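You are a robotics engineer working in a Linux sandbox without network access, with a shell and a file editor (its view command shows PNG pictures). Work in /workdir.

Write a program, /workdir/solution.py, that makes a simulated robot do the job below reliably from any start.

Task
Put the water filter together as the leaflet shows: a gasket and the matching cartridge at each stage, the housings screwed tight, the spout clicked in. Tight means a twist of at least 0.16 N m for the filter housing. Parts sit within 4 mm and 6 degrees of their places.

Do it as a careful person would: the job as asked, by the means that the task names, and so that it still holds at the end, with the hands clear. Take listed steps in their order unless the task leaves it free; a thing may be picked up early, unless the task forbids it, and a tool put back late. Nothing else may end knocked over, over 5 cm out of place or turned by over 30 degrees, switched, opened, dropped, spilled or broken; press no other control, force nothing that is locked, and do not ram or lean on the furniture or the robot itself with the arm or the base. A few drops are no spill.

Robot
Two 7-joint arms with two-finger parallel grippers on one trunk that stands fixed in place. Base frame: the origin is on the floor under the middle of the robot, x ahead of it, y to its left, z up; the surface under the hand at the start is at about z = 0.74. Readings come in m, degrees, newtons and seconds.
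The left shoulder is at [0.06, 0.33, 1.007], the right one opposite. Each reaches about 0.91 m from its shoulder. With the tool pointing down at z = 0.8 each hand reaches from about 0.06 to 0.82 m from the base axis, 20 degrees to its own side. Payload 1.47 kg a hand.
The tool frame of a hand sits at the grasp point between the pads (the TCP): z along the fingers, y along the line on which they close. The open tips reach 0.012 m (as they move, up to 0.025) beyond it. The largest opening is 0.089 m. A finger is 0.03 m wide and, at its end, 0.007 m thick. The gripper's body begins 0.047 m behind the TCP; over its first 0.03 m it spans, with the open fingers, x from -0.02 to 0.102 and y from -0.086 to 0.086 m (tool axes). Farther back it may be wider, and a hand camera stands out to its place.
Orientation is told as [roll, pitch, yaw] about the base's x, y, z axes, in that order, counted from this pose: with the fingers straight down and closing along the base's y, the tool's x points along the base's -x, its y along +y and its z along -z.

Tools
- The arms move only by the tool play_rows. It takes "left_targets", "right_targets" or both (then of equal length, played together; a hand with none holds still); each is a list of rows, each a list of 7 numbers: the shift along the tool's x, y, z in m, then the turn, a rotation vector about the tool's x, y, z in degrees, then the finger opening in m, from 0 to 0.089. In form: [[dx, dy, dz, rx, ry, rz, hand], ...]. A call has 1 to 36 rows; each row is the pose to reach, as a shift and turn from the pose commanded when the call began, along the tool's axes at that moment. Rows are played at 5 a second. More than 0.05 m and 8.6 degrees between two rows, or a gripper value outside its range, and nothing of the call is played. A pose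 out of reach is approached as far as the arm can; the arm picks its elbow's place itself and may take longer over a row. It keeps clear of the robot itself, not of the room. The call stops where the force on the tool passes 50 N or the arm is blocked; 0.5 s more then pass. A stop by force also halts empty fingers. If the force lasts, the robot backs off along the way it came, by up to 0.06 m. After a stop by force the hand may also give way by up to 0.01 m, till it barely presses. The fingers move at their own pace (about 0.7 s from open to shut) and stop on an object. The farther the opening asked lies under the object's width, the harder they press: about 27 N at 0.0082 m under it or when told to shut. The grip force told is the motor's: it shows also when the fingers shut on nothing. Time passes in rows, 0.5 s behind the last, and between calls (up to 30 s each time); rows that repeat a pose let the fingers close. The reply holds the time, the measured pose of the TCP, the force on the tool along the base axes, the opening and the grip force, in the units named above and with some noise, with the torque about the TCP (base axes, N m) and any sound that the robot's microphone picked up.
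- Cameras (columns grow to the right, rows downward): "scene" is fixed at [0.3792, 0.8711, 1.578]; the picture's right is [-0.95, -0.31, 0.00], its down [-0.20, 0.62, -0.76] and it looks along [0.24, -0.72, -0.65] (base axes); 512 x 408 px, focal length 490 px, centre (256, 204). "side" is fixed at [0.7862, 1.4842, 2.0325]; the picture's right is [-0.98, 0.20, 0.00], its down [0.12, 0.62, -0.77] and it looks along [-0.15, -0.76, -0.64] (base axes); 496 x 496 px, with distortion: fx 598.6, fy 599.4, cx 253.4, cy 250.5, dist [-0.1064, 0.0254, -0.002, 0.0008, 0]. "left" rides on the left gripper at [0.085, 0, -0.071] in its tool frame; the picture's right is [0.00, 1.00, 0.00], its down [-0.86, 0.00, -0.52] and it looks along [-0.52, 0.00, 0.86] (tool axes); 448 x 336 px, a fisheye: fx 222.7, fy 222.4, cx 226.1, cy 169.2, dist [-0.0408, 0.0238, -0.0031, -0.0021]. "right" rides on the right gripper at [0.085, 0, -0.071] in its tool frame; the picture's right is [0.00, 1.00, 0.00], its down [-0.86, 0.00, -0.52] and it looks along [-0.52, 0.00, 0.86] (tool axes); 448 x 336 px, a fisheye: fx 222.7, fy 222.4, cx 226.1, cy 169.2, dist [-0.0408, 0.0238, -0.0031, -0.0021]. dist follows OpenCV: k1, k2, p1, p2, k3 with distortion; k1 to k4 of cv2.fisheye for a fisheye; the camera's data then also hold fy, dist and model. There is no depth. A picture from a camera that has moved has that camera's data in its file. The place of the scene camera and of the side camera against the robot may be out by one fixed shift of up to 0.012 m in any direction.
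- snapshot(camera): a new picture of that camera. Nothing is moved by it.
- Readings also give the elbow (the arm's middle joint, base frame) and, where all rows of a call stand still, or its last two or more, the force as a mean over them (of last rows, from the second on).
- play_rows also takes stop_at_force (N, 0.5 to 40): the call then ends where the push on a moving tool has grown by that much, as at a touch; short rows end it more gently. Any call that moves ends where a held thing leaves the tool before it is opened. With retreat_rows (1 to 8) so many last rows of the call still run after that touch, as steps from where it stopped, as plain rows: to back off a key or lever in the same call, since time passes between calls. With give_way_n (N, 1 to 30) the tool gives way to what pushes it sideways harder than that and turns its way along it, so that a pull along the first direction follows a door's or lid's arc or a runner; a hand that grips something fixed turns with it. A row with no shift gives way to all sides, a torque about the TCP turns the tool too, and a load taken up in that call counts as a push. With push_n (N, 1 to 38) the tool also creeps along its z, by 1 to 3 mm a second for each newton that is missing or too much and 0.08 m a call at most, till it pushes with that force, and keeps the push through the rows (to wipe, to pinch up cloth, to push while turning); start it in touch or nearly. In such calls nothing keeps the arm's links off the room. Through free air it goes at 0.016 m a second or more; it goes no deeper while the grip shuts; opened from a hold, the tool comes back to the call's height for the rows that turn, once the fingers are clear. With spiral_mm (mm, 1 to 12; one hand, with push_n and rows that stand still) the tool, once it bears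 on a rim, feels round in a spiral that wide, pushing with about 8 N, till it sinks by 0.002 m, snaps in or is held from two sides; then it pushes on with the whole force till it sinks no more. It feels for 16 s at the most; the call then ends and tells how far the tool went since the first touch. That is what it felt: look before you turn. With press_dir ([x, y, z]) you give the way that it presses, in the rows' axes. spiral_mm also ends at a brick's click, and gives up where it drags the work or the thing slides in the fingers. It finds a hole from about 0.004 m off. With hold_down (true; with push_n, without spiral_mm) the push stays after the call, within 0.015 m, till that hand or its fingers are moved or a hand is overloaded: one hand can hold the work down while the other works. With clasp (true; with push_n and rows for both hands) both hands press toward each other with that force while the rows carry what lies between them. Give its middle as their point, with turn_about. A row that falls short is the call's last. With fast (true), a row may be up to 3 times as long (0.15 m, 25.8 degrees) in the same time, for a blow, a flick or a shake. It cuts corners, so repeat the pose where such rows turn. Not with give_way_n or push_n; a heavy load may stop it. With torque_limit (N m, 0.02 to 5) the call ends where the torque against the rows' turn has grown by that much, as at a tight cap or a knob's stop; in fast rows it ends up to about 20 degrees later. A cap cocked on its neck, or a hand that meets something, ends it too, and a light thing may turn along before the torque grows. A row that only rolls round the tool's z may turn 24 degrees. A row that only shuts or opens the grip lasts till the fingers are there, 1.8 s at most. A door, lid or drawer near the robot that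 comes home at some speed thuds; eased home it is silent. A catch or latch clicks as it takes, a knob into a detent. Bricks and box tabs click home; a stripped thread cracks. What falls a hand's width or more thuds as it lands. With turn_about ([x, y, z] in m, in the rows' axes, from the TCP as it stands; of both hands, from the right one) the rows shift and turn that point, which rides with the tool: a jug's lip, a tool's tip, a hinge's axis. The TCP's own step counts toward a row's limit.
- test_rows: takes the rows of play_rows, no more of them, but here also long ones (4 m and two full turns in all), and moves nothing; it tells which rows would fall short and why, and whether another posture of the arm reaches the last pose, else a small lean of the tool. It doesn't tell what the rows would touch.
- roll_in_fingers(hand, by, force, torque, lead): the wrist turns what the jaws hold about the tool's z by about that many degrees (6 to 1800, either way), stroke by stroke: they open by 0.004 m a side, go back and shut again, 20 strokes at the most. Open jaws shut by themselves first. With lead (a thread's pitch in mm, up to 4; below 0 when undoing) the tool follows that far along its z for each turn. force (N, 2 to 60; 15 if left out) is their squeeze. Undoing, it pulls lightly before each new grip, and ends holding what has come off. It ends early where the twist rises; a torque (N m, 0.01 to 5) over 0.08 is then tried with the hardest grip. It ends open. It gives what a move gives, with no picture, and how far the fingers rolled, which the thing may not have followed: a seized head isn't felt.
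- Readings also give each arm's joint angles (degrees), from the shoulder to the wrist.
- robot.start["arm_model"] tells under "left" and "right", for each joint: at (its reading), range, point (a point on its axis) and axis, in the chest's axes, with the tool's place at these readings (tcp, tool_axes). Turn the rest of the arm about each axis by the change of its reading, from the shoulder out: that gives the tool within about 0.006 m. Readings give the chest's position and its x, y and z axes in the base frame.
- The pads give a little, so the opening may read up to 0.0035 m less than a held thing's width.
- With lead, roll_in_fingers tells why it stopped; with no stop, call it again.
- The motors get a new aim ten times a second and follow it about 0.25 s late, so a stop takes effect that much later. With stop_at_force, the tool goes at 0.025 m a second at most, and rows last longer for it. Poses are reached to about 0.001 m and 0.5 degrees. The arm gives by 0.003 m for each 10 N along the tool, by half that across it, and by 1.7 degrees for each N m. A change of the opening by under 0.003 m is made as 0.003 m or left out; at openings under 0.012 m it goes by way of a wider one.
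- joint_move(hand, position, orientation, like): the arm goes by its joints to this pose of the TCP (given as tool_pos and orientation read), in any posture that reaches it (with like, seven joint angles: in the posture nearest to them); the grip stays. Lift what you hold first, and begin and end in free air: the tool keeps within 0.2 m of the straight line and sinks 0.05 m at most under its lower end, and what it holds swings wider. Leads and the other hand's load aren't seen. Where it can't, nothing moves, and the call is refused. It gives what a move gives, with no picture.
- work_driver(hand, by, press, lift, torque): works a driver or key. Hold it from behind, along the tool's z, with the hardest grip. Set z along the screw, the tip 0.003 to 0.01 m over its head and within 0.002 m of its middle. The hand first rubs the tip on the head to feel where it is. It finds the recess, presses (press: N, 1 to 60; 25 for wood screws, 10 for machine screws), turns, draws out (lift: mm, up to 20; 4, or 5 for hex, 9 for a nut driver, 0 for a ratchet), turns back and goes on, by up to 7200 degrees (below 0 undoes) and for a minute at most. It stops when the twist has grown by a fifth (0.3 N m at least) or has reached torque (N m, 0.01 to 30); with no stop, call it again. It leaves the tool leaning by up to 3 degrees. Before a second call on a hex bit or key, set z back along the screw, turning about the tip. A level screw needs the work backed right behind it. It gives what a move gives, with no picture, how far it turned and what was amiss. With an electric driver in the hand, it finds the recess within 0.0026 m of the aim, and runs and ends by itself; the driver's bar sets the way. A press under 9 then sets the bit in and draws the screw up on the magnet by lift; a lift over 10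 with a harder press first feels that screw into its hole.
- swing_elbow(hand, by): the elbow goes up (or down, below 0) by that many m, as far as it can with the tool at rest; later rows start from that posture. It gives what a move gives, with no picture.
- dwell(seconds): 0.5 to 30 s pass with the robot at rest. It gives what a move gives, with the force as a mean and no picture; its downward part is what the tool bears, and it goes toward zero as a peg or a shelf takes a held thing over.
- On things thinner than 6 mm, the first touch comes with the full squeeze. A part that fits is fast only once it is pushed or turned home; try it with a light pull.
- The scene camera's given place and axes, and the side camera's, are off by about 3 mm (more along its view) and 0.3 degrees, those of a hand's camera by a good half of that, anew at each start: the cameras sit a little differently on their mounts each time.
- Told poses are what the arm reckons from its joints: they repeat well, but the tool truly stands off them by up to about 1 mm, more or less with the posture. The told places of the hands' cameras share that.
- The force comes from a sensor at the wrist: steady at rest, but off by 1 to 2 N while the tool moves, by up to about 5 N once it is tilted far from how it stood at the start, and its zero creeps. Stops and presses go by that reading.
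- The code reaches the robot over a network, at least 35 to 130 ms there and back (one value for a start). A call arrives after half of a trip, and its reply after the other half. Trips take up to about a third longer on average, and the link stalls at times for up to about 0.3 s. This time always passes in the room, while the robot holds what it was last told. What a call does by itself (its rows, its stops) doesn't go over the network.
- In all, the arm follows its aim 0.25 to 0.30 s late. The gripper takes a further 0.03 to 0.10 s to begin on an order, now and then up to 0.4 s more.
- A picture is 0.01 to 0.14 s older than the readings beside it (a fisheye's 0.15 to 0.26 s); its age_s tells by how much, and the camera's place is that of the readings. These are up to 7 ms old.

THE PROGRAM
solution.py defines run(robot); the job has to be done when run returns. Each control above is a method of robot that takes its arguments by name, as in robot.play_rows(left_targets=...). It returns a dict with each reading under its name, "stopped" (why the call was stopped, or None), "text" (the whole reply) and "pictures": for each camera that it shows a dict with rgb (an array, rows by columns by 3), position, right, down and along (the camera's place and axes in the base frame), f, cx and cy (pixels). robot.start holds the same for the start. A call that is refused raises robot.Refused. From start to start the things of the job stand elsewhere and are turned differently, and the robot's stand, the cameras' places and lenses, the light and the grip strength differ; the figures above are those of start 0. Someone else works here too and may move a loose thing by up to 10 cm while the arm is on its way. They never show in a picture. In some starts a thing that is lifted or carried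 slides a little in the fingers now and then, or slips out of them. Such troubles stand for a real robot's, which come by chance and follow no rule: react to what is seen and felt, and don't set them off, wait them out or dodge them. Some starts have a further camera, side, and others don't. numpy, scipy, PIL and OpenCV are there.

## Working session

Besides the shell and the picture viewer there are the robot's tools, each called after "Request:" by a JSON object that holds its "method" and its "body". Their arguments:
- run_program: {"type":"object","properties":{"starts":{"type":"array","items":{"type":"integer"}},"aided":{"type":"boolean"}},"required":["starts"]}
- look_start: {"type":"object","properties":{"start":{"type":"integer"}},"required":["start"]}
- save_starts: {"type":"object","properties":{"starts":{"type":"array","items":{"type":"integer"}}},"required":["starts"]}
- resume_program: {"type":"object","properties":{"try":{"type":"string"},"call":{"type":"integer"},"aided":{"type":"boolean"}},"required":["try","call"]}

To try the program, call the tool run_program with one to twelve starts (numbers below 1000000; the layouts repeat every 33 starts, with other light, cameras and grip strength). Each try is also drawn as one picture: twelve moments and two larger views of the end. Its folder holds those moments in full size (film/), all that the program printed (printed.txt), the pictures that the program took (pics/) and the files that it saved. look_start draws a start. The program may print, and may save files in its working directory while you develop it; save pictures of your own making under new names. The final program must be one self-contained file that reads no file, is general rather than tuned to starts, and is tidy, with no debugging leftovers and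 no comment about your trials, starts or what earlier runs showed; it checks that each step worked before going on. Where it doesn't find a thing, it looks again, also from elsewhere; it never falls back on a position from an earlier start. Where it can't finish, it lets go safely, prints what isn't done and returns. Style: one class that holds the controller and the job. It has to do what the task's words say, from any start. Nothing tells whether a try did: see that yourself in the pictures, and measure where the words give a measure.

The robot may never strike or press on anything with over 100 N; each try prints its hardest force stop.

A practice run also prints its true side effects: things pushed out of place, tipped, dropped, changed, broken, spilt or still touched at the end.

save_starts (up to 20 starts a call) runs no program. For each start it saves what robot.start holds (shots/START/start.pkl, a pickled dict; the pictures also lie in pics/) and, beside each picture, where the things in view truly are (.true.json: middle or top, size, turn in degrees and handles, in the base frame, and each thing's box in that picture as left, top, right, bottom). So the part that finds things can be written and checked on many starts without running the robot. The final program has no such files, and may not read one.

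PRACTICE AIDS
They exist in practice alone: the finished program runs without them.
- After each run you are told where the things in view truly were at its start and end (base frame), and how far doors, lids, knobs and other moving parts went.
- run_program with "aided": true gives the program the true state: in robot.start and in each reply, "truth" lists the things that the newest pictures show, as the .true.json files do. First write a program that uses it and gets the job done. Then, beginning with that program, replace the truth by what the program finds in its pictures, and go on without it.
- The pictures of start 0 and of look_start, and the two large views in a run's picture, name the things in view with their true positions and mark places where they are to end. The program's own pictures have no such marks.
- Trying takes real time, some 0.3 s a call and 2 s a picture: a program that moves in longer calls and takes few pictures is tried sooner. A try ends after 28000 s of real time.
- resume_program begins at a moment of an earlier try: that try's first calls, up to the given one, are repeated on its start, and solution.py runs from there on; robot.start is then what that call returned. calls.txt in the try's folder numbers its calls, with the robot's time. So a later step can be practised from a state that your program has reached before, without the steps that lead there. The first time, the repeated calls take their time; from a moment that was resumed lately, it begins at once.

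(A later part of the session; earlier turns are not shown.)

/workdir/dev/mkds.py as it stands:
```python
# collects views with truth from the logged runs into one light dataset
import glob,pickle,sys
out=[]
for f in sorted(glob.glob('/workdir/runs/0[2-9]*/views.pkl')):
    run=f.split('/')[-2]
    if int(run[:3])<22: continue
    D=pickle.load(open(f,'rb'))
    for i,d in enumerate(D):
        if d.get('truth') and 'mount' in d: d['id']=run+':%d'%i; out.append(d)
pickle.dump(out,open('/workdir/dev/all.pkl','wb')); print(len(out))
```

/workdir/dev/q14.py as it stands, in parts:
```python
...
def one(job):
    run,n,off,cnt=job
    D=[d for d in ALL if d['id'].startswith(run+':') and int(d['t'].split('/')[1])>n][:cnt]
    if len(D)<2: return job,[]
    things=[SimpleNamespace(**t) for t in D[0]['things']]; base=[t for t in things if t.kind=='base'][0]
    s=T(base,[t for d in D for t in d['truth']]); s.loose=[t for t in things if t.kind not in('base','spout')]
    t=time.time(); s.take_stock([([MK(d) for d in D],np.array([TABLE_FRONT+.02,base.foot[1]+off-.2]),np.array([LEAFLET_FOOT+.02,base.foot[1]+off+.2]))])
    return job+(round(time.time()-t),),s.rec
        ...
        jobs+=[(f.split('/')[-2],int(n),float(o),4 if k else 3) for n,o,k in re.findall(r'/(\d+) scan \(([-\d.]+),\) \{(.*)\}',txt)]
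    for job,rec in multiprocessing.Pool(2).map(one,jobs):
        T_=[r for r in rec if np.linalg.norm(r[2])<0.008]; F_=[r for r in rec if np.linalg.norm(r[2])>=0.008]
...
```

Request:
{"method": "run_program", "body": {"starts": [12,10,17,14,41,45,83,140], "aided": true}}

```text
start 12: the program ran to its end; ended at 374 s after 263 calls; force stops 0; side effects: none; picture: runs/029_start12/film.png
truly, at the start (base frame, m): rubber gasket middle [0.67, 0.37, 0.755], turned -92.0 degrees; sediment cartridge middle [0.732, 0.303, 0.791], turned 145.0 degrees; rubber gasket middle [0.667, 0.282, 0.755], turned -92.0 degrees; carbon cartridge middle [0.751, 0.214, 0.791], turned 136.0 degrees; rubber gasket middle [0.663, 0.195, 0.755], turned -92.0 degrees; mineral cartridge middle [0.764, 0.383, 0.791], turned -87.0 degrees; filter housing middle [0.745, -0.293, 0.804], turned -179.0 degrees; filter housing middle [0.735, -0.391, 0.804], turned -90.0 degrees; filter housing middle [0.735, -0.479, 0.804], turned -90.0 degrees; gooseneck spout middle [0.625, -0.347, 0.837], turned -90.0 degrees; filter base middle [0.645, -0.062, 0.772], turned -90.0 degrees
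truly, at the end (base frame, m): rubber gasket middle [0.67, 0.37, 0.755], turned -92.0 degrees; sediment cartridge middle [0.732, 0.303, 0.791], turned 145.0 degrees; rubber gasket middle [0.667, 0.282, 0.755], turned -92.0 degrees; carbon cartridge middle [0.751, 0.214, 0.791], turned 136.0 degrees; rubber gasket middle [0.663, 0.195, 0.755], turned -92.0 degrees; mineral cartridge middle [0.764, 0.383, 0.791], turned -87.0 degrees; filter housing middle [0.745, -0.293, 0.804], turned -179.0 degrees; filter housing middle [0.735, -0.391, 0.804], turned -90.0 degrees; filter housing middle [0.735, -0.479, 0.804], turned -90.0 degrees; gooseneck spout middle [0.616, -0.196, 0.867], turned -90.0 degrees
Trouble: the spout slipped out of the fingers.
Trouble: the spout slipped out of the fingers.
The water filter is put together.

start 10: the program ran to its end; ended at 212 s after 140 calls; force stops 0; side effects: none; picture: runs/029_start10/film.png
truly, at the start (base frame, m): rubber gasket middle [0.668, 0.416, 0.755], turned -94.0 degrees; sediment cartridge middle [0.732, 0.338, 0.791], turned 84.0 degrees; rubber gasket middle [0.663, 0.328, 0.755], turned -94.0 degrees; carbon cartridge middle [0.741, 0.235, 0.791], turned -94.0 degrees; rubber gasket middle [0.657, 0.24, 0.755], turned -94.0 degrees; mineral cartridge middle [0.752, 0.411, 0.791], turned -94.0 degrees; filter housing middle [0.759, -0.251, 0.804], turned -97.0 degrees; filter housing middle [0.757, -0.349, 0.804], turned 82.0 degrees; filter housing middle [0.739, -0.426, 0.804], turned -97.0 degrees; gooseneck spout middle [0.645, -0.282, 0.837], turned -97.0 degrees
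truly, at the end (base frame, m): rubber gasket middle [0.668, 0.416, 0.755], turned -94.0 degrees; sediment cartridge middle [0.732, 0.338, 0.791], turned 84.0 degrees; rubber gasket middle [0.663, 0.328, 0.755], turned -94.0 degrees; carbon cartridge middle [0.741, 0.235, 0.791], turned -94.0 degrees; rubber gasket middle [0.657, 0.24, 0.755], turned -94.0 degrees; mineral cartridge middle [0.752, 0.411, 0.791], turned -94.0 degrees; filter housing middle [0.759, -0.252, 0.804], turned -97.0 degrees; filter housing middle [0.757, -0.349, 0.804], turned 82.0 degrees; filter housing middle [0.739, -0.427, 0.804], turned -97.0 degrees; gooseneck spout middle [0.617, -0.146, 0.867], turned -90.0 degrees
Trouble: the spout slipped out of the fingers.
The water filter is put together.

start 17: the program ran to its end; ended at 408 s after 269 calls; force stops 0; side effects: purifier spout is still touched; picture: runs/029_start17/film.png
truly, at the start (base frame, m): rubber gasket middle [0.663, 0.304, 0.755], turned -90.0 degrees; sediment cartridge middle [0.728, 0.213, 0.791], turned 10.0 degrees; rubber gasket middle [0.663, 0.216, 0.755], turned -90.0 degrees; carbon cartridge middle [0.747, 0.128, 0.791], turned -90.0 degrees; rubber gasket middle [0.663, 0.128, 0.755], turned -90.0 degrees; mineral cartridge middle [0.732, 0.274, 0.791], turned -4.0 degrees; filter housing middle [0.756, -0.365, 0.804], turned -95.0 degrees; filter housing middle [0.749, -0.453, 0.804], turned -95.0 degrees; filter housing middle [0.741, -0.541, 0.804], turned -95.0 degrees; gooseneck spout middle [0.643, -0.4, 0.837], turned -95.0 degrees; parts tray middle [0.705, 0.216, 0.746], turned -90.0 degrees; filter base middle [0.645, -0.112, 0.772], turned -90.0 degrees
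truly, at the end (base frame, m): rubber gasket middle [0.663, 0.304, 0.755], turned -90.0 degrees; sediment cartridge middle [0.728, 0.213, 0.791], turned 10.0 degrees; rubber gasket middle [0.663, 0.216, 0.755], turned -90.0 degrees; carbon cartridge middle [0.747, 0.128, 0.791], turned -90.0 degrees; rubber gasket middle [0.663, 0.128, 0.755], turned -90.0 degrees; mineral cartridge middle [0.732, 0.274, 0.791], turned -4.0 degrees; filter housing middle [0.756, -0.365, 0.804], turned -95.0 degrees; filter housing middle [0.749, -0.453, 0.804], turned -95.0 degrees; filter housing middle [0.741, -0.541, 0.804], turned -95.0 degrees; gooseneck spout middle [0.492, 0.071, 1.021], turned -2.0 degrees; filter base middle [0.645, -0.112, 0.772], turned -90.0 degrees; parts tray middle [0.705, 0.216, 0.746], turned -90.0 degrees
Trouble: the spout slipped out of the fingers.
Trouble: the base is not where it was.
Trouble: the base is not where it was.
Trouble: the base is not where it was.
Trouble: the base is not where it was.
Trouble: the base is not where it was.
Trouble: the base is not where it was.
Trouble: the base is not where it was.
Trouble: the base is not where it was.
Trouble: the base is not where it was.
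Trouble: the base is not where it was.
Trouble: the base is not where it was.
Trouble: the base is not where it was.
Trouble: the base is not where it was.
Trouble: the base is not where it was.
Trouble: the base is not where it was.
Not done: click the spout in, take the hands clear.

start 14: the program ran to its end; ended at 350 s after 232 calls; force stops 0; side effects: purifier spout is still touched; picture: runs/029_start14/film.png
truly, at the start (base frame, m): rubber gasket middle [0.667, 0.399, 0.755], turned -90.0 degrees; sediment cartridge middle [0.735, 0.311, 0.791], turned -172.0 degrees; rubber gasket middle [0.667, 0.311, 0.755], turned -90.0 degrees; carbon cartridge middle [0.75, 0.222, 0.791], turned -90.0 degrees; rubber gasket middle [0.666, 0.223, 0.755], turned -90.0 degrees; mineral cartridge middle [0.751, 0.398, 0.791], turned -90.0 degrees; filter housing middle [0.747, -0.231, 0.804], turned -124.0 degrees; filter housing middle [0.756, -0.334, 0.804], turned -85.0 degrees; filter housing middle [0.764, -0.421, 0.804], turned -85.0 degrees; gooseneck spout middle [0.642, -0.3, 0.837], turned -85.0 degrees
truly, at the end (base frame, m): rubber gasket middle [0.667, 0.399, 0.755], turned -90.0 degrees; sediment cartridge middle [0.735, 0.311, 0.791], turned -172.0 degrees; rubber gasket middle [0.667, 0.311, 0.755], turned -90.0 degrees; carbon cartridge middle [0.75, 0.222, 0.791], turned -90.0 degrees; rubber gasket middle [0.666, 0.223, 0.755], turned -90.0 degrees; mineral cartridge middle [0.751, 0.398, 0.791], turned -90.0 degrees; filter housing middle [0.747, -0.231, 0.804], turned -124.0 degrees; filter housing middle [0.756, -0.334, 0.804], turned -85.0 degrees; filter housing middle [0.764, -0.421, 0.804], turned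 -85.0 degrees; gooseneck spout middle [0.491, 0.126, 0.987], turned -139.0 degrees; filter base middle [0.645, -0.012, 0.772], turned -90.0 degrees; parts tray middle [0.709, 0.311, 0.746], turned -90.0 degrees
Trouble: the spout slipped out of the fingers.
Trouble: the base is not where it was.
Trouble: the base is not where it was.
Trouble: the base is not where it was.
Trouble: the base is not where it was.
Trouble: the base is not where it was.
Trouble: the base is not where it was.
Trouble: the base is not where it was.
Trouble: the base is not where it was.
Trouble: the base is not where it was.
Trouble: the base is not where it was.
Trouble: the base is not where it was.
Trouble: the base is not where it was.
Trouble: the base is not where it was.
Trouble: the base is not where it was.
Trouble: the base is not where it was.
Not done: click the spout in, take the hands clear.

start 41: the program ran to its end; ended at 252 s after 182 calls; force stops 0; side effects: none; picture: runs/029_start41/film.png
truly, at the start (base frame, m): rubber gasket middle [0.692, 0.515, 0.755], turned -99.0 degrees; sediment cartridge middle [0.755, 0.39, 0.791], turned -148.0 degrees; rubber gasket middle [0.678, 0.429, 0.755], turned -99.0 degrees; carbon cartridge middle [0.746, 0.328, 0.791], turned -99.0 degrees; rubber gasket middle [0.663, 0.342, 0.755], turned -99.0 degrees; mineral cartridge middle [0.775, 0.502, 0.791], turned -99.0 degrees; filter housing middle [0.75, -0.16, 0.804], turned -94.0 degrees; filter housing middle [0.744, -0.248, 0.804], turned -94.0 degrees; filter housing middle [0.737, -0.336, 0.804], turned -94.0 degrees; gooseneck spout middle [0.637, -0.196, 0.837], turned -94.0 degrees; filter base middle [0.645, 0.088, 0.772], turned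 -90.0 degrees; parts tray middle [0.714, -0.246, 0.759], turned -94.0 degrees
truly, at the end (base frame, m): rubber gasket middle [0.692, 0.515, 0.755], turned -99.0 degrees; sediment cartridge middle [0.755, 0.39, 0.791], turned -148.0 degrees; rubber gasket middle [0.678, 0.429, 0.755], turned -99.0 degrees; carbon cartridge middle [0.746, 0.328, 0.791], turned -99.0 degrees; rubber gasket middle [0.663, 0.342, 0.755], turned -99.0 degrees; mineral cartridge middle [0.775, 0.502, 0.791], turned -99.0 degrees; filter housing middle [0.75, -0.16, 0.804], turned -94.0 degrees; filter housing middle [0.744, -0.248, 0.804], turned -94.0 degrees; filter housing middle [0.737, -0.336, 0.804], turned -94.0 degrees; gooseneck spout middle [0.616, -0.045, 0.867], turned -90.0 degrees
Trouble: the spout slipped out of the fingers.
The water filter is put together.

start 45: the program ran to its end; ended at 640 s after 415 calls; force stops 0; side effects: purifier spout is still touched; picture: runs/029_start45/film.png
truly, at the start (base frame, m): rubber gasket middle [0.67, 0.37, 0.755], turned -92.0 degrees; sediment cartridge middle [0.732, 0.303, 0.791], turned 145.0 degrees; rubber gasket middle [0.667, 0.282, 0.755], turned -92.0 degrees; carbon cartridge middle [0.751, 0.214, 0.791], turned 136.0 degrees; rubber gasket middle [0.663, 0.195, 0.755], turned -92.0 degrees; mineral cartridge middle [0.764, 0.383, 0.791], turned -87.0 degrees; filter housing middle [0.745, -0.293, 0.804], turned -179.0 degrees; filter housing middle [0.735, -0.391, 0.804], turned -90.0 degrees; filter housing middle [0.735, -0.479, 0.804], turned -90.0 degrees; gooseneck spout middle [0.625, -0.347, 0.837], turned -90.0 degrees
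truly, at the end (base frame, m): rubber gasket middle [0.67, 0.37, 0.755], turned -92.0 degrees; sediment cartridge middle [0.732, 0.303, 0.791], turned 145.0 degrees; rubber gasket middle [0.667, 0.282, 0.755], turned -92.0 degrees; carbon cartridge middle [0.751, 0.214, 0.791], turned 136.0 degrees; rubber gasket middle [0.663, 0.195, 0.755], turned -92.0 degrees; mineral cartridge middle [0.764, 0.383, 0.791], turned -87.0 degrees; filter housing middle [0.745, -0.293, 0.804], turned -179.0 degrees; filter housing middle [0.735, -0.391, 0.804], turned -90.0 degrees; filter housing middle [0.735, -0.479, 0.804], turned -90.0 degrees; gooseneck spout middle [0.492, 0.072, 1.022], turned 5.0 degrees; filter base middle [0.645, -0.062, 0.772], turned -90.0 degrees; parts tray middle [0.708, 0.281, 0.746], turned -92.0 degrees
Trouble: the spout slipped out of the fingers.
Trouble: no spout is to be found.
Trouble: no spout is to be found.
Trouble: the base is not where it was.
Trouble: the base is not where it was.
Trouble: the base is not where it was.
Trouble: the base is not where it was.
Trouble: the base is not where it was.
Trouble: the base is not where it was.
Trouble: the base is not where it was.
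Trouble: the base is not where it was.
Trouble: the base is not where it was.
Trouble: the base is not where it was.
Trouble: the base is not where it was.
Trouble: the base is not where it was.
Trouble: the base is not where it was.
Not done: click the spout in, take the hands clear.

start 83: the program ran to its end; ended at 297 s after 199 calls; force stops 0; side effects: none; picture: runs/029_start83/film.png
truly, at the start (base frame, m): rubber gasket middle [0.663, 0.304, 0.755], turned -90.0 degrees; sediment cartridge middle [0.728, 0.213, 0.791], turned 10.0 degrees; rubber gasket middle [0.663, 0.216, 0.755], turned -90.0 degrees; carbon cartridge middle [0.747, 0.128, 0.791], turned -90.0 degrees; rubber gasket middle [0.663, 0.128, 0.755], turned -90.0 degrees; mineral cartridge middle [0.732, 0.274, 0.791], turned -4.0 degrees; filter housing middle [0.756, -0.365, 0.804], turned -95.0 degrees; filter housing middle [0.749, -0.453, 0.804], turned -95.0 degrees; filter housing middle [0.741, -0.541, 0.804], turned -95.0 degrees; gooseneck spout middle [0.643, -0.4, 0.837], turned -95.0 degrees
truly, at the end (base frame, m): rubber gasket middle [0.663, 0.304, 0.755], turned -90.0 degrees; sediment cartridge middle [0.728, 0.213, 0.791], turned 10.0 degrees; rubber gasket middle [0.663, 0.216, 0.755], turned -90.0 degrees; carbon cartridge middle [0.747, 0.128, 0.791], turned -90.0 degrees; rubber gasket middle [0.663, 0.128, 0.755], turned -90.0 degrees; mineral cartridge middle [0.732, 0.274, 0.791], turned -4.0 degrees; filter housing middle [0.756, -0.365, 0.804], turned -95.0 degrees; filter housing middle [0.749, -0.453, 0.804], turned -95.0 degrees; filter housing middle [0.741, -0.541, 0.804], turned -95.0 degrees; gooseneck spout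 middle [0.616, -0.245, 0.867], turned -90.0 degrees
Trouble: the spout slipped out of the fingers.
The water filter is put together.

start 140: the program ran to its end; ended at 937 s after 648 calls; force stops 0; side effects: none; picture: runs/029_start140/film.png
truly, at the start (base frame, m): rubber gasket middle [0.692, 0.516, 0.755], turned -99.0 degrees; sediment cartridge middle [0.755, 0.391, 0.791], turned -148.0 degrees; rubber gasket middle [0.678, 0.429, 0.755], turned -99.0 degrees; carbon cartridge middle [0.746, 0.328, 0.791], turned -99.0 degrees; rubber gasket middle [0.663, 0.342, 0.755], turned -99.0 degrees; mineral cartridge middle [0.775, 0.502, 0.791], turned -99.0 degrees; filter housing middle [0.75, -0.16, 0.804], turned -94.0 degrees; filter housing middle [0.744, -0.247, 0.804], turned -94.0 degrees; filter housing middle [0.737, -0.335, 0.804], turned -94.0 degrees; gooseneck spout middle [0.637, -0.196, 0.837], turned -94.0 degrees; filter base middle [0.645, 0.088, 0.772], turned -90.0 degrees; parts tray middle [0.714, -0.245, 0.759], turned -94.0 degrees
truly, at the end (base frame, m): rubber gasket middle [0.692, 0.516, 0.755], turned -99.0 degrees; sediment cartridge middle [0.755, 0.391, 0.791], turned -148.0 degrees; rubber gasket middle [0.678, 0.429, 0.755], turned -99.0 degrees; carbon cartridge middle [0.746, 0.328, 0.791], turned -99.0 degrees; rubber gasket middle [0.663, 0.342, 0.755], turned -99.0 degrees; mineral cartridge middle [0.775, 0.502, 0.791], turned -99.0 degrees; filter housing middle [0.75, -0.16, 0.804], turned -94.0 degrees; filter housing middle [0.744, -0.247, 0.804], turned -94.0 degrees; filter housing middle [0.737, -0.335, 0.804], turned -94.0 degrees; gooseneck spout middle [0.555, -0.044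, 0.773], turned -91.0 degrees
Trouble: the spout slipped out of the fingers.
Trouble: no spout is to be found.
Trouble: no spout is to be found.
Trouble: the spout is not where it was.
Trouble: no spout is to be found.
Trouble: no spout is to be found.
Trouble: no spout is to be found.
Trouble: no spout is to be found.
Not done: click the spout in.
```

```bash
cd /workdir; for s in 17 14 45; do echo "=== $s"; sed -n '/DROP/,$p' runs/029_start$s/log.txt | grep -vE " (tray|housing|gasket|sediment|carbon|mineral) " | awk '/is not where/{c++} c<2' | grep -v "spout NO [34]" | cut -c1-170; done; echo; echo == 140;  sed -n '/DROP/,$p' runs/029_start140/log.txt | grep -E "spout|scan" | awk '{ if ($0 !~ /spout NO/ || $0 ~ /err \[-?[0-9]\.[0-9] -?[0-9]\.[0-9] /) print }' | cut -c1-170 | head -50; echo == 12; sed -n '/DROP/,$p' runs/029_start12/log.txt | grep -E "lower|fit_load|base OK|grip|in hand|DROP|SET|!!" | cut -c1-150
```

```text
=== 17
   DROP at [633.5 -238.0 814.9]
!! Trouble: the spout slipped out of the fingers.
     v25 spout NO 2 ev 0.94 0.22 -0.02 sc 0.20 [645.2 -246.0 865.4] err [75.2 -28.1 97.8] tilt 1.1/106 yaw 0.3/247.0
   140/102 scan (0,) {}
   154/112 scan (-0.35,) {}
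   167/121 scan (0.35,) {}
   191/134 scan (0,) {'yaws': (0, 35, 75, 120), 'distance': 0.3}
     v38 spout OK 4 ev 0.99 0.51 0.67 sc 0.85 [553.1 -192.3 768.1] err [0.0 0.0 1.6] tilt 105.4/106 yaw 66.7/247.0
     v39 spout OK 1 ev 0.99 0.56 0.53 sc 0.82 [552.7 -191.5 768.1] err [-0.3 0.8 1.6] tilt 105.4/106 yaw 66.8/247.0
     v40 spout OK 1 ev 0.99 0.60 0.49 sc 0.84 [552.3 -191.6 768.1] err [-0.7 0.7 1.6] tilt 105.4/106 yaw 66.8/247.0
   237/163 grip left spout lean 45 twist 24 gap 0.009 22.8 miss [0.3 0.4 0.2] Fz -0.9
   239/164 SET DOWN
     v41 base NO 1 ev 0.00 0.00 0.00 sc 0.00 [644.8 -111.5 740.0] err [-0.2 0.5 0.0] tilt 0.0/0 yaw 0.1/0.0
     v42 base OK 1 ev 0.97 0.79 0.72 sc 1.15 [644.5 -141.4 740.0] err [-0.5 -29.4 0.0] tilt 0.0/0 yaw -0.2/0.0
!! Trouble: the base is not where it was.
   251/171 SET DOWN
     v43 base NO 1 ev 0.00 0.00 0.00 sc 0.00 [644.5 -141.4 740.0] err [-0.5 -29.4 0.0] tilt 0.0/0 yaw -0.2/0.0
     v44 base OK 1 ev 0.97 0.77 0.74 sc 1.14 [644.8 -111.7 740.0] err [-0.2 0.3 0.0] tilt 0.0/0 yaw -0.1/0.0
=== 14
   DROP at [634.2 -138.9 814.6]
!! Trouble: the spout slipped out of the fingers.
     v25 spout NO 2 ev 0.94 0.24 -0.04 sc 0.22 [644.1 -146.7 865.9] err [56.1 -109.7 118.2] tilt 0.7/92 yaw 0.1/38.0
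   141/98 scan (0,) {}
     v28 spout OK 3 ev 0.99 0.41 0.78 sc 0.80 [538.8 -54.6 751.9] err [1.1 -0.8 3.9] tilt 93.6/92 yaw -143.1/38.0
     v29 spout OK 1 ev 0.99 0.37 0.80 sc 0.77 [538.2 -54.0 751.9] err [0.6 -0.3 3.9] tilt 93.6/92 yaw -143.3/38.0
   171/115 STRAIGHTEN left J[-4, 7, 43, 138, 45, 4, 120] J[-38, -25, 10, 128, 4, 76, 145]
     v30 spout OK 1 ev 0.99 0.44 0.78 sc 0.83 [537.7 -53.5 751.9] err [0.2 0.2 3.9] tilt 93.6/92 yaw -143.6/38.0
   185/125 grip left spout lean 33 twist 343 gap 0.0088 28.0 miss [0.7 0.3 0.5] Fz -0.1
   187/126 SET DOWN
     v31 base NO 1 ev 0.00 0.00 0.00 sc 0.00 [645.1 -12.3 740.0] err [0.1 -0.3 0.0] tilt 0.0/0 yaw 0.2/0.0
     v32 base OK 1 ev 0.98 0.87 0.84 sc 1.29 [646.4 -11.5 740.0] err [1.4 0.5 0.0] tilt 0.0/0 yaw -0.5/0.0
!! Trouble: the base is not where it was.
   199/134 SET DOWN
     v33 base NO 1 ev 0.00 0.00 0.00 sc 0.00 [646.4 -11.5 740.0] err [1.4 0.5 0.0] tilt 0.0/0 yaw -0.5/0.0
     v34 base OK 1 ev 0.98 0.82 0.75 sc 1.19 [646.2 -11.5 740.0] err [1.2 0.5 0.0] tilt 0.0/0 yaw -0.3/0.0
=== 45
   DROP at [632.2 -189.5 814.6]
!! Trouble: the spout slipped out of the fingers.
     v25 spout NO 2 ev 0.97 0.27 0.03 sc 0.28 [646.9 -195.9 873.8] err [83.9 -21.1 107.5] tilt 1.4/105 yaw 0.3/249.0
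   148/101 scan (0,) {}
   162/111 scan (-0.35,) {}
   176/120 scan (0.35,) {}
   200/133 scan (0,) {'yaws': (0, 35, 75, 120), 'distance': 0.3}
   222/147 scan (-0.35,) {'yaws': (0, 35, 75, 120), 'distance': 0.3}
   238/159 scan (0.35,) {'yaws': (0, 35, 75, 120), 'distance': 0.3}
!! Trouble: no spout is to be found.
     v48 spout NO 2 ev 0.94 0.25 -0.08 sc 0.21 [645.8 -195.1 867.7] err [82.8 -20.2 101.6] tilt 1.9/105 yaw 0.2/249.0
   283/183 scan (0,) {}
   297/193 scan (-0.35,) {}
   309/202 scan (0.35,) {}
   326/213 scan (0,) {'yaws': (0, 35, 75, 120), 'distance': 0.3}
   346/227 scan (-0.35,) {'yaws': (0, 35, 75, 120), 'distance': 0.3}
   361/239 scan (0.35,) {'yaws': (0, 35, 75, 120), 'distance': 0.3}
!! Trouble: no spout is to be found.
     v71 spout NO 2 ev 0.97 0.29 -0.05 sc 0.27 [645.4 -195.2 872.7] err [82.4 -20.3 107.1] tilt 2.9/105 yaw 0.2/249.0
   406/263 scan (0,) {}
   420/273 scan (-0.35,) {}
   433/282 scan (0.35,) {}
   450/293 scan (0,) {'yaws': (0, 35, 75, 120), 'distance': 0.3}
     v84 spout OK 4 ev 0.99 0.36 0.56 sc 0.64 [545.8 -148.5 768.2] err [1.1 0.2 1.6] tilt 105.0/105 yaw 69.9/249.0
     v85 spout OK 1 ev 0.99 0.65 0.58 sc 0.94 [546.5 -148.3 768.2] err [1.5 0.5 1.6] tilt 105.0/105 yaw 69.2/249.0
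     v86 spout OK 1 ev 0.99 0.56 0.51 sc 0.81 [543.8 -147.2 768.2] err [-1.3 1.6 1.6] tilt 105.0/105 yaw 69.0/249.0
   494/322 grip left spout lean 45 twist 23 gap 0.0089 23.7 miss [0.1 0.6 -0.2] Fz 1.0
   496/323 SET DOWN
     v87 base NO 1 ev 0.00 0.00 0.00 sc 0.00 [644.6 -61.8 740.0] err [-0.4 0.2 0.0] tilt 0.0/0 yaw 0.1/0.0
     v88 base OK 1 ev 0.97 0.62 0.53 sc 0.88 [646.3 -61.4 740.0] err [1.3 0.6 0.0] tilt 0.0/0 yaw -0.2/0.0
!! Trouble: the base is not where it was.
   509/331 SET DOWN
     v89 base NO 1 ev 0.00 0.00 0.00 sc 0.00 [646.3 -61.4 740.0] err [1.3 0.6 0.0] tilt 0.0/0 yaw -0.2/0.0
     v90 base OK 1 ev 0.97 0.40 0.42 sc 0.62 [633.8 -225.4 740.0] err [-11.2 -163.4 0.0] tilt 0.0/0 yaw -6.1/0.0

== 140
!! Trouble: the spout slipped out of the fingers.
   111/86 scan (0,) {}
   122/97 scan (-0.35,) {}
   144/110 scan (0.35,) {}
   162/121 scan (0,) {'yaws': (0, 35, 75, 120), 'distance': 0.3}
   178/133 scan (-0.35,) {'yaws': (0, 35, 75, 120), 'distance': 0.3}
   196/147 scan (0.35,) {'yaws': (0, 35, 75, 120), 'distance': 0.3}
!! Trouble: no spout is to be found.
   245/173 scan (0,) {}
   258/184 scan (-0.35,) {}
   278/197 scan (0.35,) {}
   295/208 scan (0,) {'yaws': (0, 35, 75, 120), 'distance': 0.3}
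     v59 spout NO 4 ev 0.99 0.32 0.22 sc 0.43 [527.4 -42.0 843.9] err [-0.9 -0.2 62.7] tilt 17.1/86 yaw 175.4/-1.0
   311/220 scan (-0.35,) {'yaws': (0, 35, 75, 120), 'distance': 0.3}
   330/234 scan (0.35,) {'yaws': (0, 35, 75, 120), 'distance': 0.3}
!! Trouble: no spout is to be found.
   377/260 scan (0,) {}
   389/271 scan (-0.35,) {}
   409/284 scan (0.35,) {}
   426/295 scan (0,) {'yaws': (0, 35, 75, 120), 'distance': 0.3}
   442/307 scan (-0.35,) {'yaws': (0, 35, 75, 120), 'distance': 0.3}
     v86 spout OK 4 ev 0.99 0.36 0.35 sc 0.54 [468.5 -136.9 762.4] err [-59.1 -98.8 -9.9] tilt 81.6/86 yaw 167.8/-1.0
!! Trouble: the spout is not where it was.
   476/331 scan (-0.35,) {}
   483/340 scan (0,) {}
   501/351 scan (0.35,) {}
   513/360 scan (-0.35,) {'yaws': (0, 35, 75, 120), 'distance': 0.3}
   532/374 scan (0,) {'yaws': (0, 35, 75, 120), 'distance': 0.3}
   551/388 scan (0.35,) {'yaws': (0, 35, 75, 120), 'distance': 0.3}
!! Trouble: no spout is to be found.
   595/412 scan (-0.35,) {}
   602/421 scan (0,) {}
   618/432 scan (0.35,) {}
   630/441 scan (-0.35,) {'yaws': (0, 35, 75, 120), 'distance': 0.3}
   648/455 scan (0,) {'yaws': (0, 35, 75, 120), 'distance': 0.3}
   667/469 scan (0.35,) {'yaws': (0, 35, 75, 120), 'distance': 0.3}
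!! Trouble: no spout is to be found.
   711/493 scan (-0.35,) {}
   717/502 scan (0,) {}
   733/513 scan (0.35,) {}
   745/522 scan (-0.35,) {'yaws': (0, 35, 75, 120), 'distance': 0.3}
   763/536 scan (0,) {'yaws': (0, 35, 75, 120), 'distance': 0.3}
     v152 spout NO 4 ev 0.99 0.34 0.27 sc 0.47 [527.1 -42.3 843.4] err [-1.0 1.2 62.6] tilt 16.2/86 yaw 179.1/-1.0
   781/550 scan (0.35,) {'yaws': (0, 35, 75, 120), 'distance': 0.3}
!! Trouble: no spout is to be found.
   826/574 scan (-0.35,) {}
   833/583 scan (0,) {}
   849/594 scan (0.35,) {}
   861/603 scan (-0.35,) {'yaws': (0, 35, 75, 120), 'distance': 0.3}
   881/617 scan (0,) {'yaws': (0, 35, 75, 120), 'distance': 0.3}
== 12
   DROP at [655.0 -348.2 803.0]
!! Trouble: the spout slipped out of the fingers.
   147/106 grip right spout lean 27 twist 204 gap 0.009 28.0 miss [0.0 -0.1 0.0] Fz -0.3
!! Trouble: the spout slipped out of the fingers.
   200/139 grip right spout lean 16 twist 198 gap 0.009 27.4 miss [-0.1 0.1 -0.1] Fz -0.1
   202/140 SET DOWN
     v35 base OK 1 ev 0.56 0.61 0.70 sc 0.96 [641.2 -62.8 740.0] err [-3.8 -0.8 0.0] tilt 0.0/0 yaw -0.2/0.0
       fit_load v37 1 1 score 0.66 err [2.4 1.1 -2.4] tilt 0.3/4 yaw -75.7/-77.0
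       fit_load v37 5 5 score 0.73 err [-0.1 0.5 -1.5] tilt 2.6/4 yaw -75.7/-77.0
     in hand change True [0.5 0.5 -7.2] [-0.   2.7  0.2]
   234/159 lower to [775.0] got [638.9 -188.6 788.6] F [0.4, 0.6, -0.3] gap 0.009 27.8 lean 77 twist 360
   238/162 lower to [781.0] got [640.2 -196.3 788.8] F [-0.1, 0.8, 0.5] gap 0.009 27.7 lean 77 twist 360
   246/168 lower to [781.0] got [642.6 -194.4 788.6] F [-0.4, 0.5, 0.0] gap 0.009 27.7 lean 77 twist 360
   254/174 lower to [781.0] got [638.4 -197.1 789.0] F [-0.1, 0.5, 0.0] gap 0.009 28.5 lean 77 twist 360
   262/180 lower to [781.0] got [640.2 -194.4 789.0] F [-0.2, 0.7, 0.5] gap 0.009 28.1 lean 77 twist 360
   269/186 lower to [781.0] got [641.5 -198.2 788.8] F [-0.6, 0.5, 0.4] gap 0.009 27.9 lean 77 twist 360
   275/190 lower to [781.0] got [643.4 -193.6 789.1] F [-0.2, 0.4, 0.2] gap 0.009 27.6 lean 78 twist 360
   283/196 lower to [781.0] got [641.9 -197.2 788.8] F [-0.1, 0.5, 0.2] gap 0.009 27.5 lean 77 twist 360
   290/202 lower to [781.0] got [637.8 -194.6 788.8] F [-0.4, 0.4, 0.1] gap 0.009 27.7 lean 77 twist 360
   298/208 lower to [781.0] got [639.3 -197.4 788.9] F [-0.4, 0.6, 0.7] gap 0.009 28.2 lean 77 twist 360
   306/214 lower to [781.0] got [646.6 -194.8 781.9] F [2.9, 0.3, -1.1] gap 0.009 27.9 lean 77 twist 360
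   307/215 lower to [769.0] got [646.0 -195.0 778.1] F [0.2, 0.1, -0.8] gap 0.009 27.8 lean 78 twist 360
   330/232 grip right spout lean 0 twist 269 gap 0.009 28.1 miss [0.0 0.7 -0.5] Fz 0.6
     v40 base OK 1 ev 0.89 0.98 0.98 sc 1.46 [643.5 -63.2 740.0] err [-1.5 -1.2 0.0] tilt 0.0/0 yaw -0.1/0.0
       fit_load v42 1 1 score 0.68 err [1.0 0.2 2.7] tilt 1.6/2 yaw -0.3/0.0
       fit_load v42 5 5 score 0.70 err [1.0 0.2 -0.4] tilt 1.6/2 yaw -0.3/0.0
     in hand change True [-2.0 0.9 3.0] [-0.6 -1.6 -0.2]
   354/249 lower to [775.0] got [644.1 -187.7 789.0] F [-0.4, 0.1, 0.4] gap 0.009 28.1 lean 1 twist 345
   362/255 lower to [781.0] got [644.3 -195.3 780.8] F [-0.3, 0.4, -0.3] gap 0.009 27.9 lean 1 twist 346
   364/256 lower to [769.0] got [644.0 -195.3 774.5] F [-0.1, 0.4, 0.8] gap 0.009 28.4 lean 1 twist 346
!! The water filter is put together.
```

```bash
cd /workdir; grep -h "slipped" runs/02[0-6]*/log.txt | sort | uniq -c; ls -d runs/02[0-6]*/ | wc -l; cd dev; python3 mkds.py; sed -i 's/if len(D)<2: return job,\[\]/if len(D)<2: return job,[]/' q14.py; python3 - <<'EOF'
import re
s=open('q14.py').read()
s=s.replace("    for job,rec in multiprocessing","    jobs=[j for j in jobs if j[2]==0 or len(sys.argv)>2]\n    for job,rec in multiprocessing")
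open('q14.py','w').write(s)
EOF
time python3 q14.py '02[789]*'
```

```text
      3 !! Trouble: the carbon slipped out of the fingers.
     21 !! Trouble: the gasket slipped out of the fingers.
      1 !! Trouble: the housing slipped out of the fingers.
      3 !! Trouble: the mineral slipped out of the fingers.
      1 !! Trying again: the gasket slipped out of the fingers.
55
4273
('027_start0', 86, 0.0, 3, 5) TRUE - | FALSE - | first None
('027_start17', 100, 0.0, 3, 5) TRUE OK 0.39 0.66 [-0.1 0.2 1.9] tilt 103/105 | FALSE no 0.23 0.35 [-11.4 68.4 -8.2] tilt 100/105 | first [-0.1 0.2 1.9]
('027_start6', 101, 0.0, 3, 5) TRUE OK 0.38 0.51 [0.4 -1.8 2.2] tilt 106/105 | FALSE no 0.35 0.06 [179.1 -0.4 -20.6] tilt 93/105 crowded | first [0.4 -1.8 2.2]
('027_start8', 144, 0.0, 3, 5) TRUE - | FALSE - | first None
('028_start17', 97, 0.0, 3, 5) TRUE OK 0.52 0.72 [0.8 -0.2 2.8] tilt 103/104 | FALSE OK 0.39 0.58 [-3.4 -5.7 -10.4] tilt 91/104 crowded | first [0.8 -0.2 2.8]
('028_start6', 97, 0.0, 3, 5) TRUE no 0.26 0.53 [-0.4 -2.7 1.3] tilt 105/105 | FALSE no 0.25 0.27 [-16.9 73.0 -8.5] tilt 101/105 | first None
('028_start6', 129, 0.0, 4, 5) TRUE OK 0.46 0.59 [1.0 -0.2 2.8] tilt 105/105 | FALSE no 0.23 0.34 [2.9 -0.7 -7.7] tilt 97/105 crowded | first [1.0 -0.2 2.8]
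('029_start14', 98, 0.0, 3, 6) TRUE OK 0.48 0.76 [1.8 -0.2 6.4] tilt 96/92 | FALSE OK 0.39 0.76 [0.8 0.7 8.1] tilt 97/92 | first [1.1 -0.8 3.9]
('029_start140', 86, 0.0, 3, 5) TRUE - | FALSE no 0.29 0.33 [14.2 82.8 -7.6] tilt 105/86 crowded | first None
('029_start140', 121, 0.0, 4, 4) TRUE - | FALSE - | first None
('029_start140', 173, 0.0, 3, 4) TRUE - | FALSE no 0.30 0.25 [29.5 -11.6 62.2] tilt 18/86 | first None
('029_start140', 208, 0.0, 4, 7) TRUE - | FALSE no 0.33 0.35 [-18.8 0.3 63.1] tilt 13/86 | first None
('029_start140', 260, 0.0, 3, 4) TRUE - | FALSE - | first None
('029_start140', 295, 0.0, 4, 5) TRUE - | FALSE no 0.29 0.35 [-23.3 -0.1 64.9] tilt 15/86 | first None
('029_start140', 340, 0.0, 3, 4) TRUE - | FALSE - | first None
('029_start140', 374, 0.0, 4, 4) TRUE - | FALSE - | first None
('029_start140', 421, 0.0, 3, 5) TRUE - | FALSE no 0.35 0.26 [33.1 -12.7 60.2] tilt 19/86 | first None
('029_start140', 455, 0.0, 4, 5) TRUE - | FALSE - | first None
('029_start140', 502, 0.0, 3, 4) TRUE - | FALSE - | first None
('029_start140', 536, 0.0, 4, 5) TRUE - | FALSE no 0.32 0.35 [-23.0 -0.2 64.8] tilt 14/86 | first None
('029_start140', 583, 0.0, 3, 4) TRUE - | FALSE no 0.32 0.26 [33.1 -13.2 58.9] tilt 18/86 | first None
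('029_start140', 617, 0.0, 4, 4) TRUE - | FALSE no 0.30 0.33 [-20.0 0.2 64.3] tilt 15/86 | first None
('029_start17', 102, 0.0, 3, 4) TRUE OK 0.42 0.65 [0.3 -0.3 0.7] tilt 104/106 | FALSE - | first [0.3 -0.3 0.7]
('029_start17', 134, 0.0, 4, 5) TRUE OK 0.48 0.66 [0.7 0.5 1.3] tilt 104/106 | FALSE no 0.34 0.42 [-30.7 10.6 -10.0] tilt 76/106 | first [0.7 0.5 1.3]
('029_start45', 101, 0.0, 3, 6) TRUE no 0.23 0.48 [0.4 -1.2 0.6] tilt 106/105 | FALSE no 0.31 0.34 [-11.5 63.0 -8.1] tilt 104/105 | first None
('029_start45', 133, 0.0, 4, 5) TRUE no 0.29 0.55 [1.0 0.0 1.4] tilt 106/105 | FALSE no 0.26 0.36 [-10.0 62.3 -10.2] tilt 102/105 | first None
('029_start45', 183, 0.0, 3, 5) TRUE no 0.24 0.48 [0.3 -1.5 0.1] tilt 105/105 | FALSE no 0.30 0.35 [-10.8 63.3 -7.1] tilt 104/105 | first None
('029_start45', 213, 0.0, 4, 5) TRUE no 0.27 0.56 [0.7 -0.0 1.2] tilt 107/105 | FALSE no 0.27 0.35 [-11.3 62.3 -8.8] tilt 103/105 | first None
('029_start45', 263, 0.0, 3, 5) TRUE no 0.25 0.49 [-0.2 -1.6 -0.6] tilt 105/105 | FALSE no 0.30 0.36 [-7.0 58.8 -12.5] tilt 97/105 | first None
('029_start45', 293, 0.0, 4, 5) TRUE no 0.34 0.56 [1.0 0.3 1.6] tilt 105/105 | FALSE no 0.24 0.36 [-9.2 61.9 -8.4] tilt 102/105 | first None
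real	1m20.813s
user	2m27.192s
sys	0m1.094s
```

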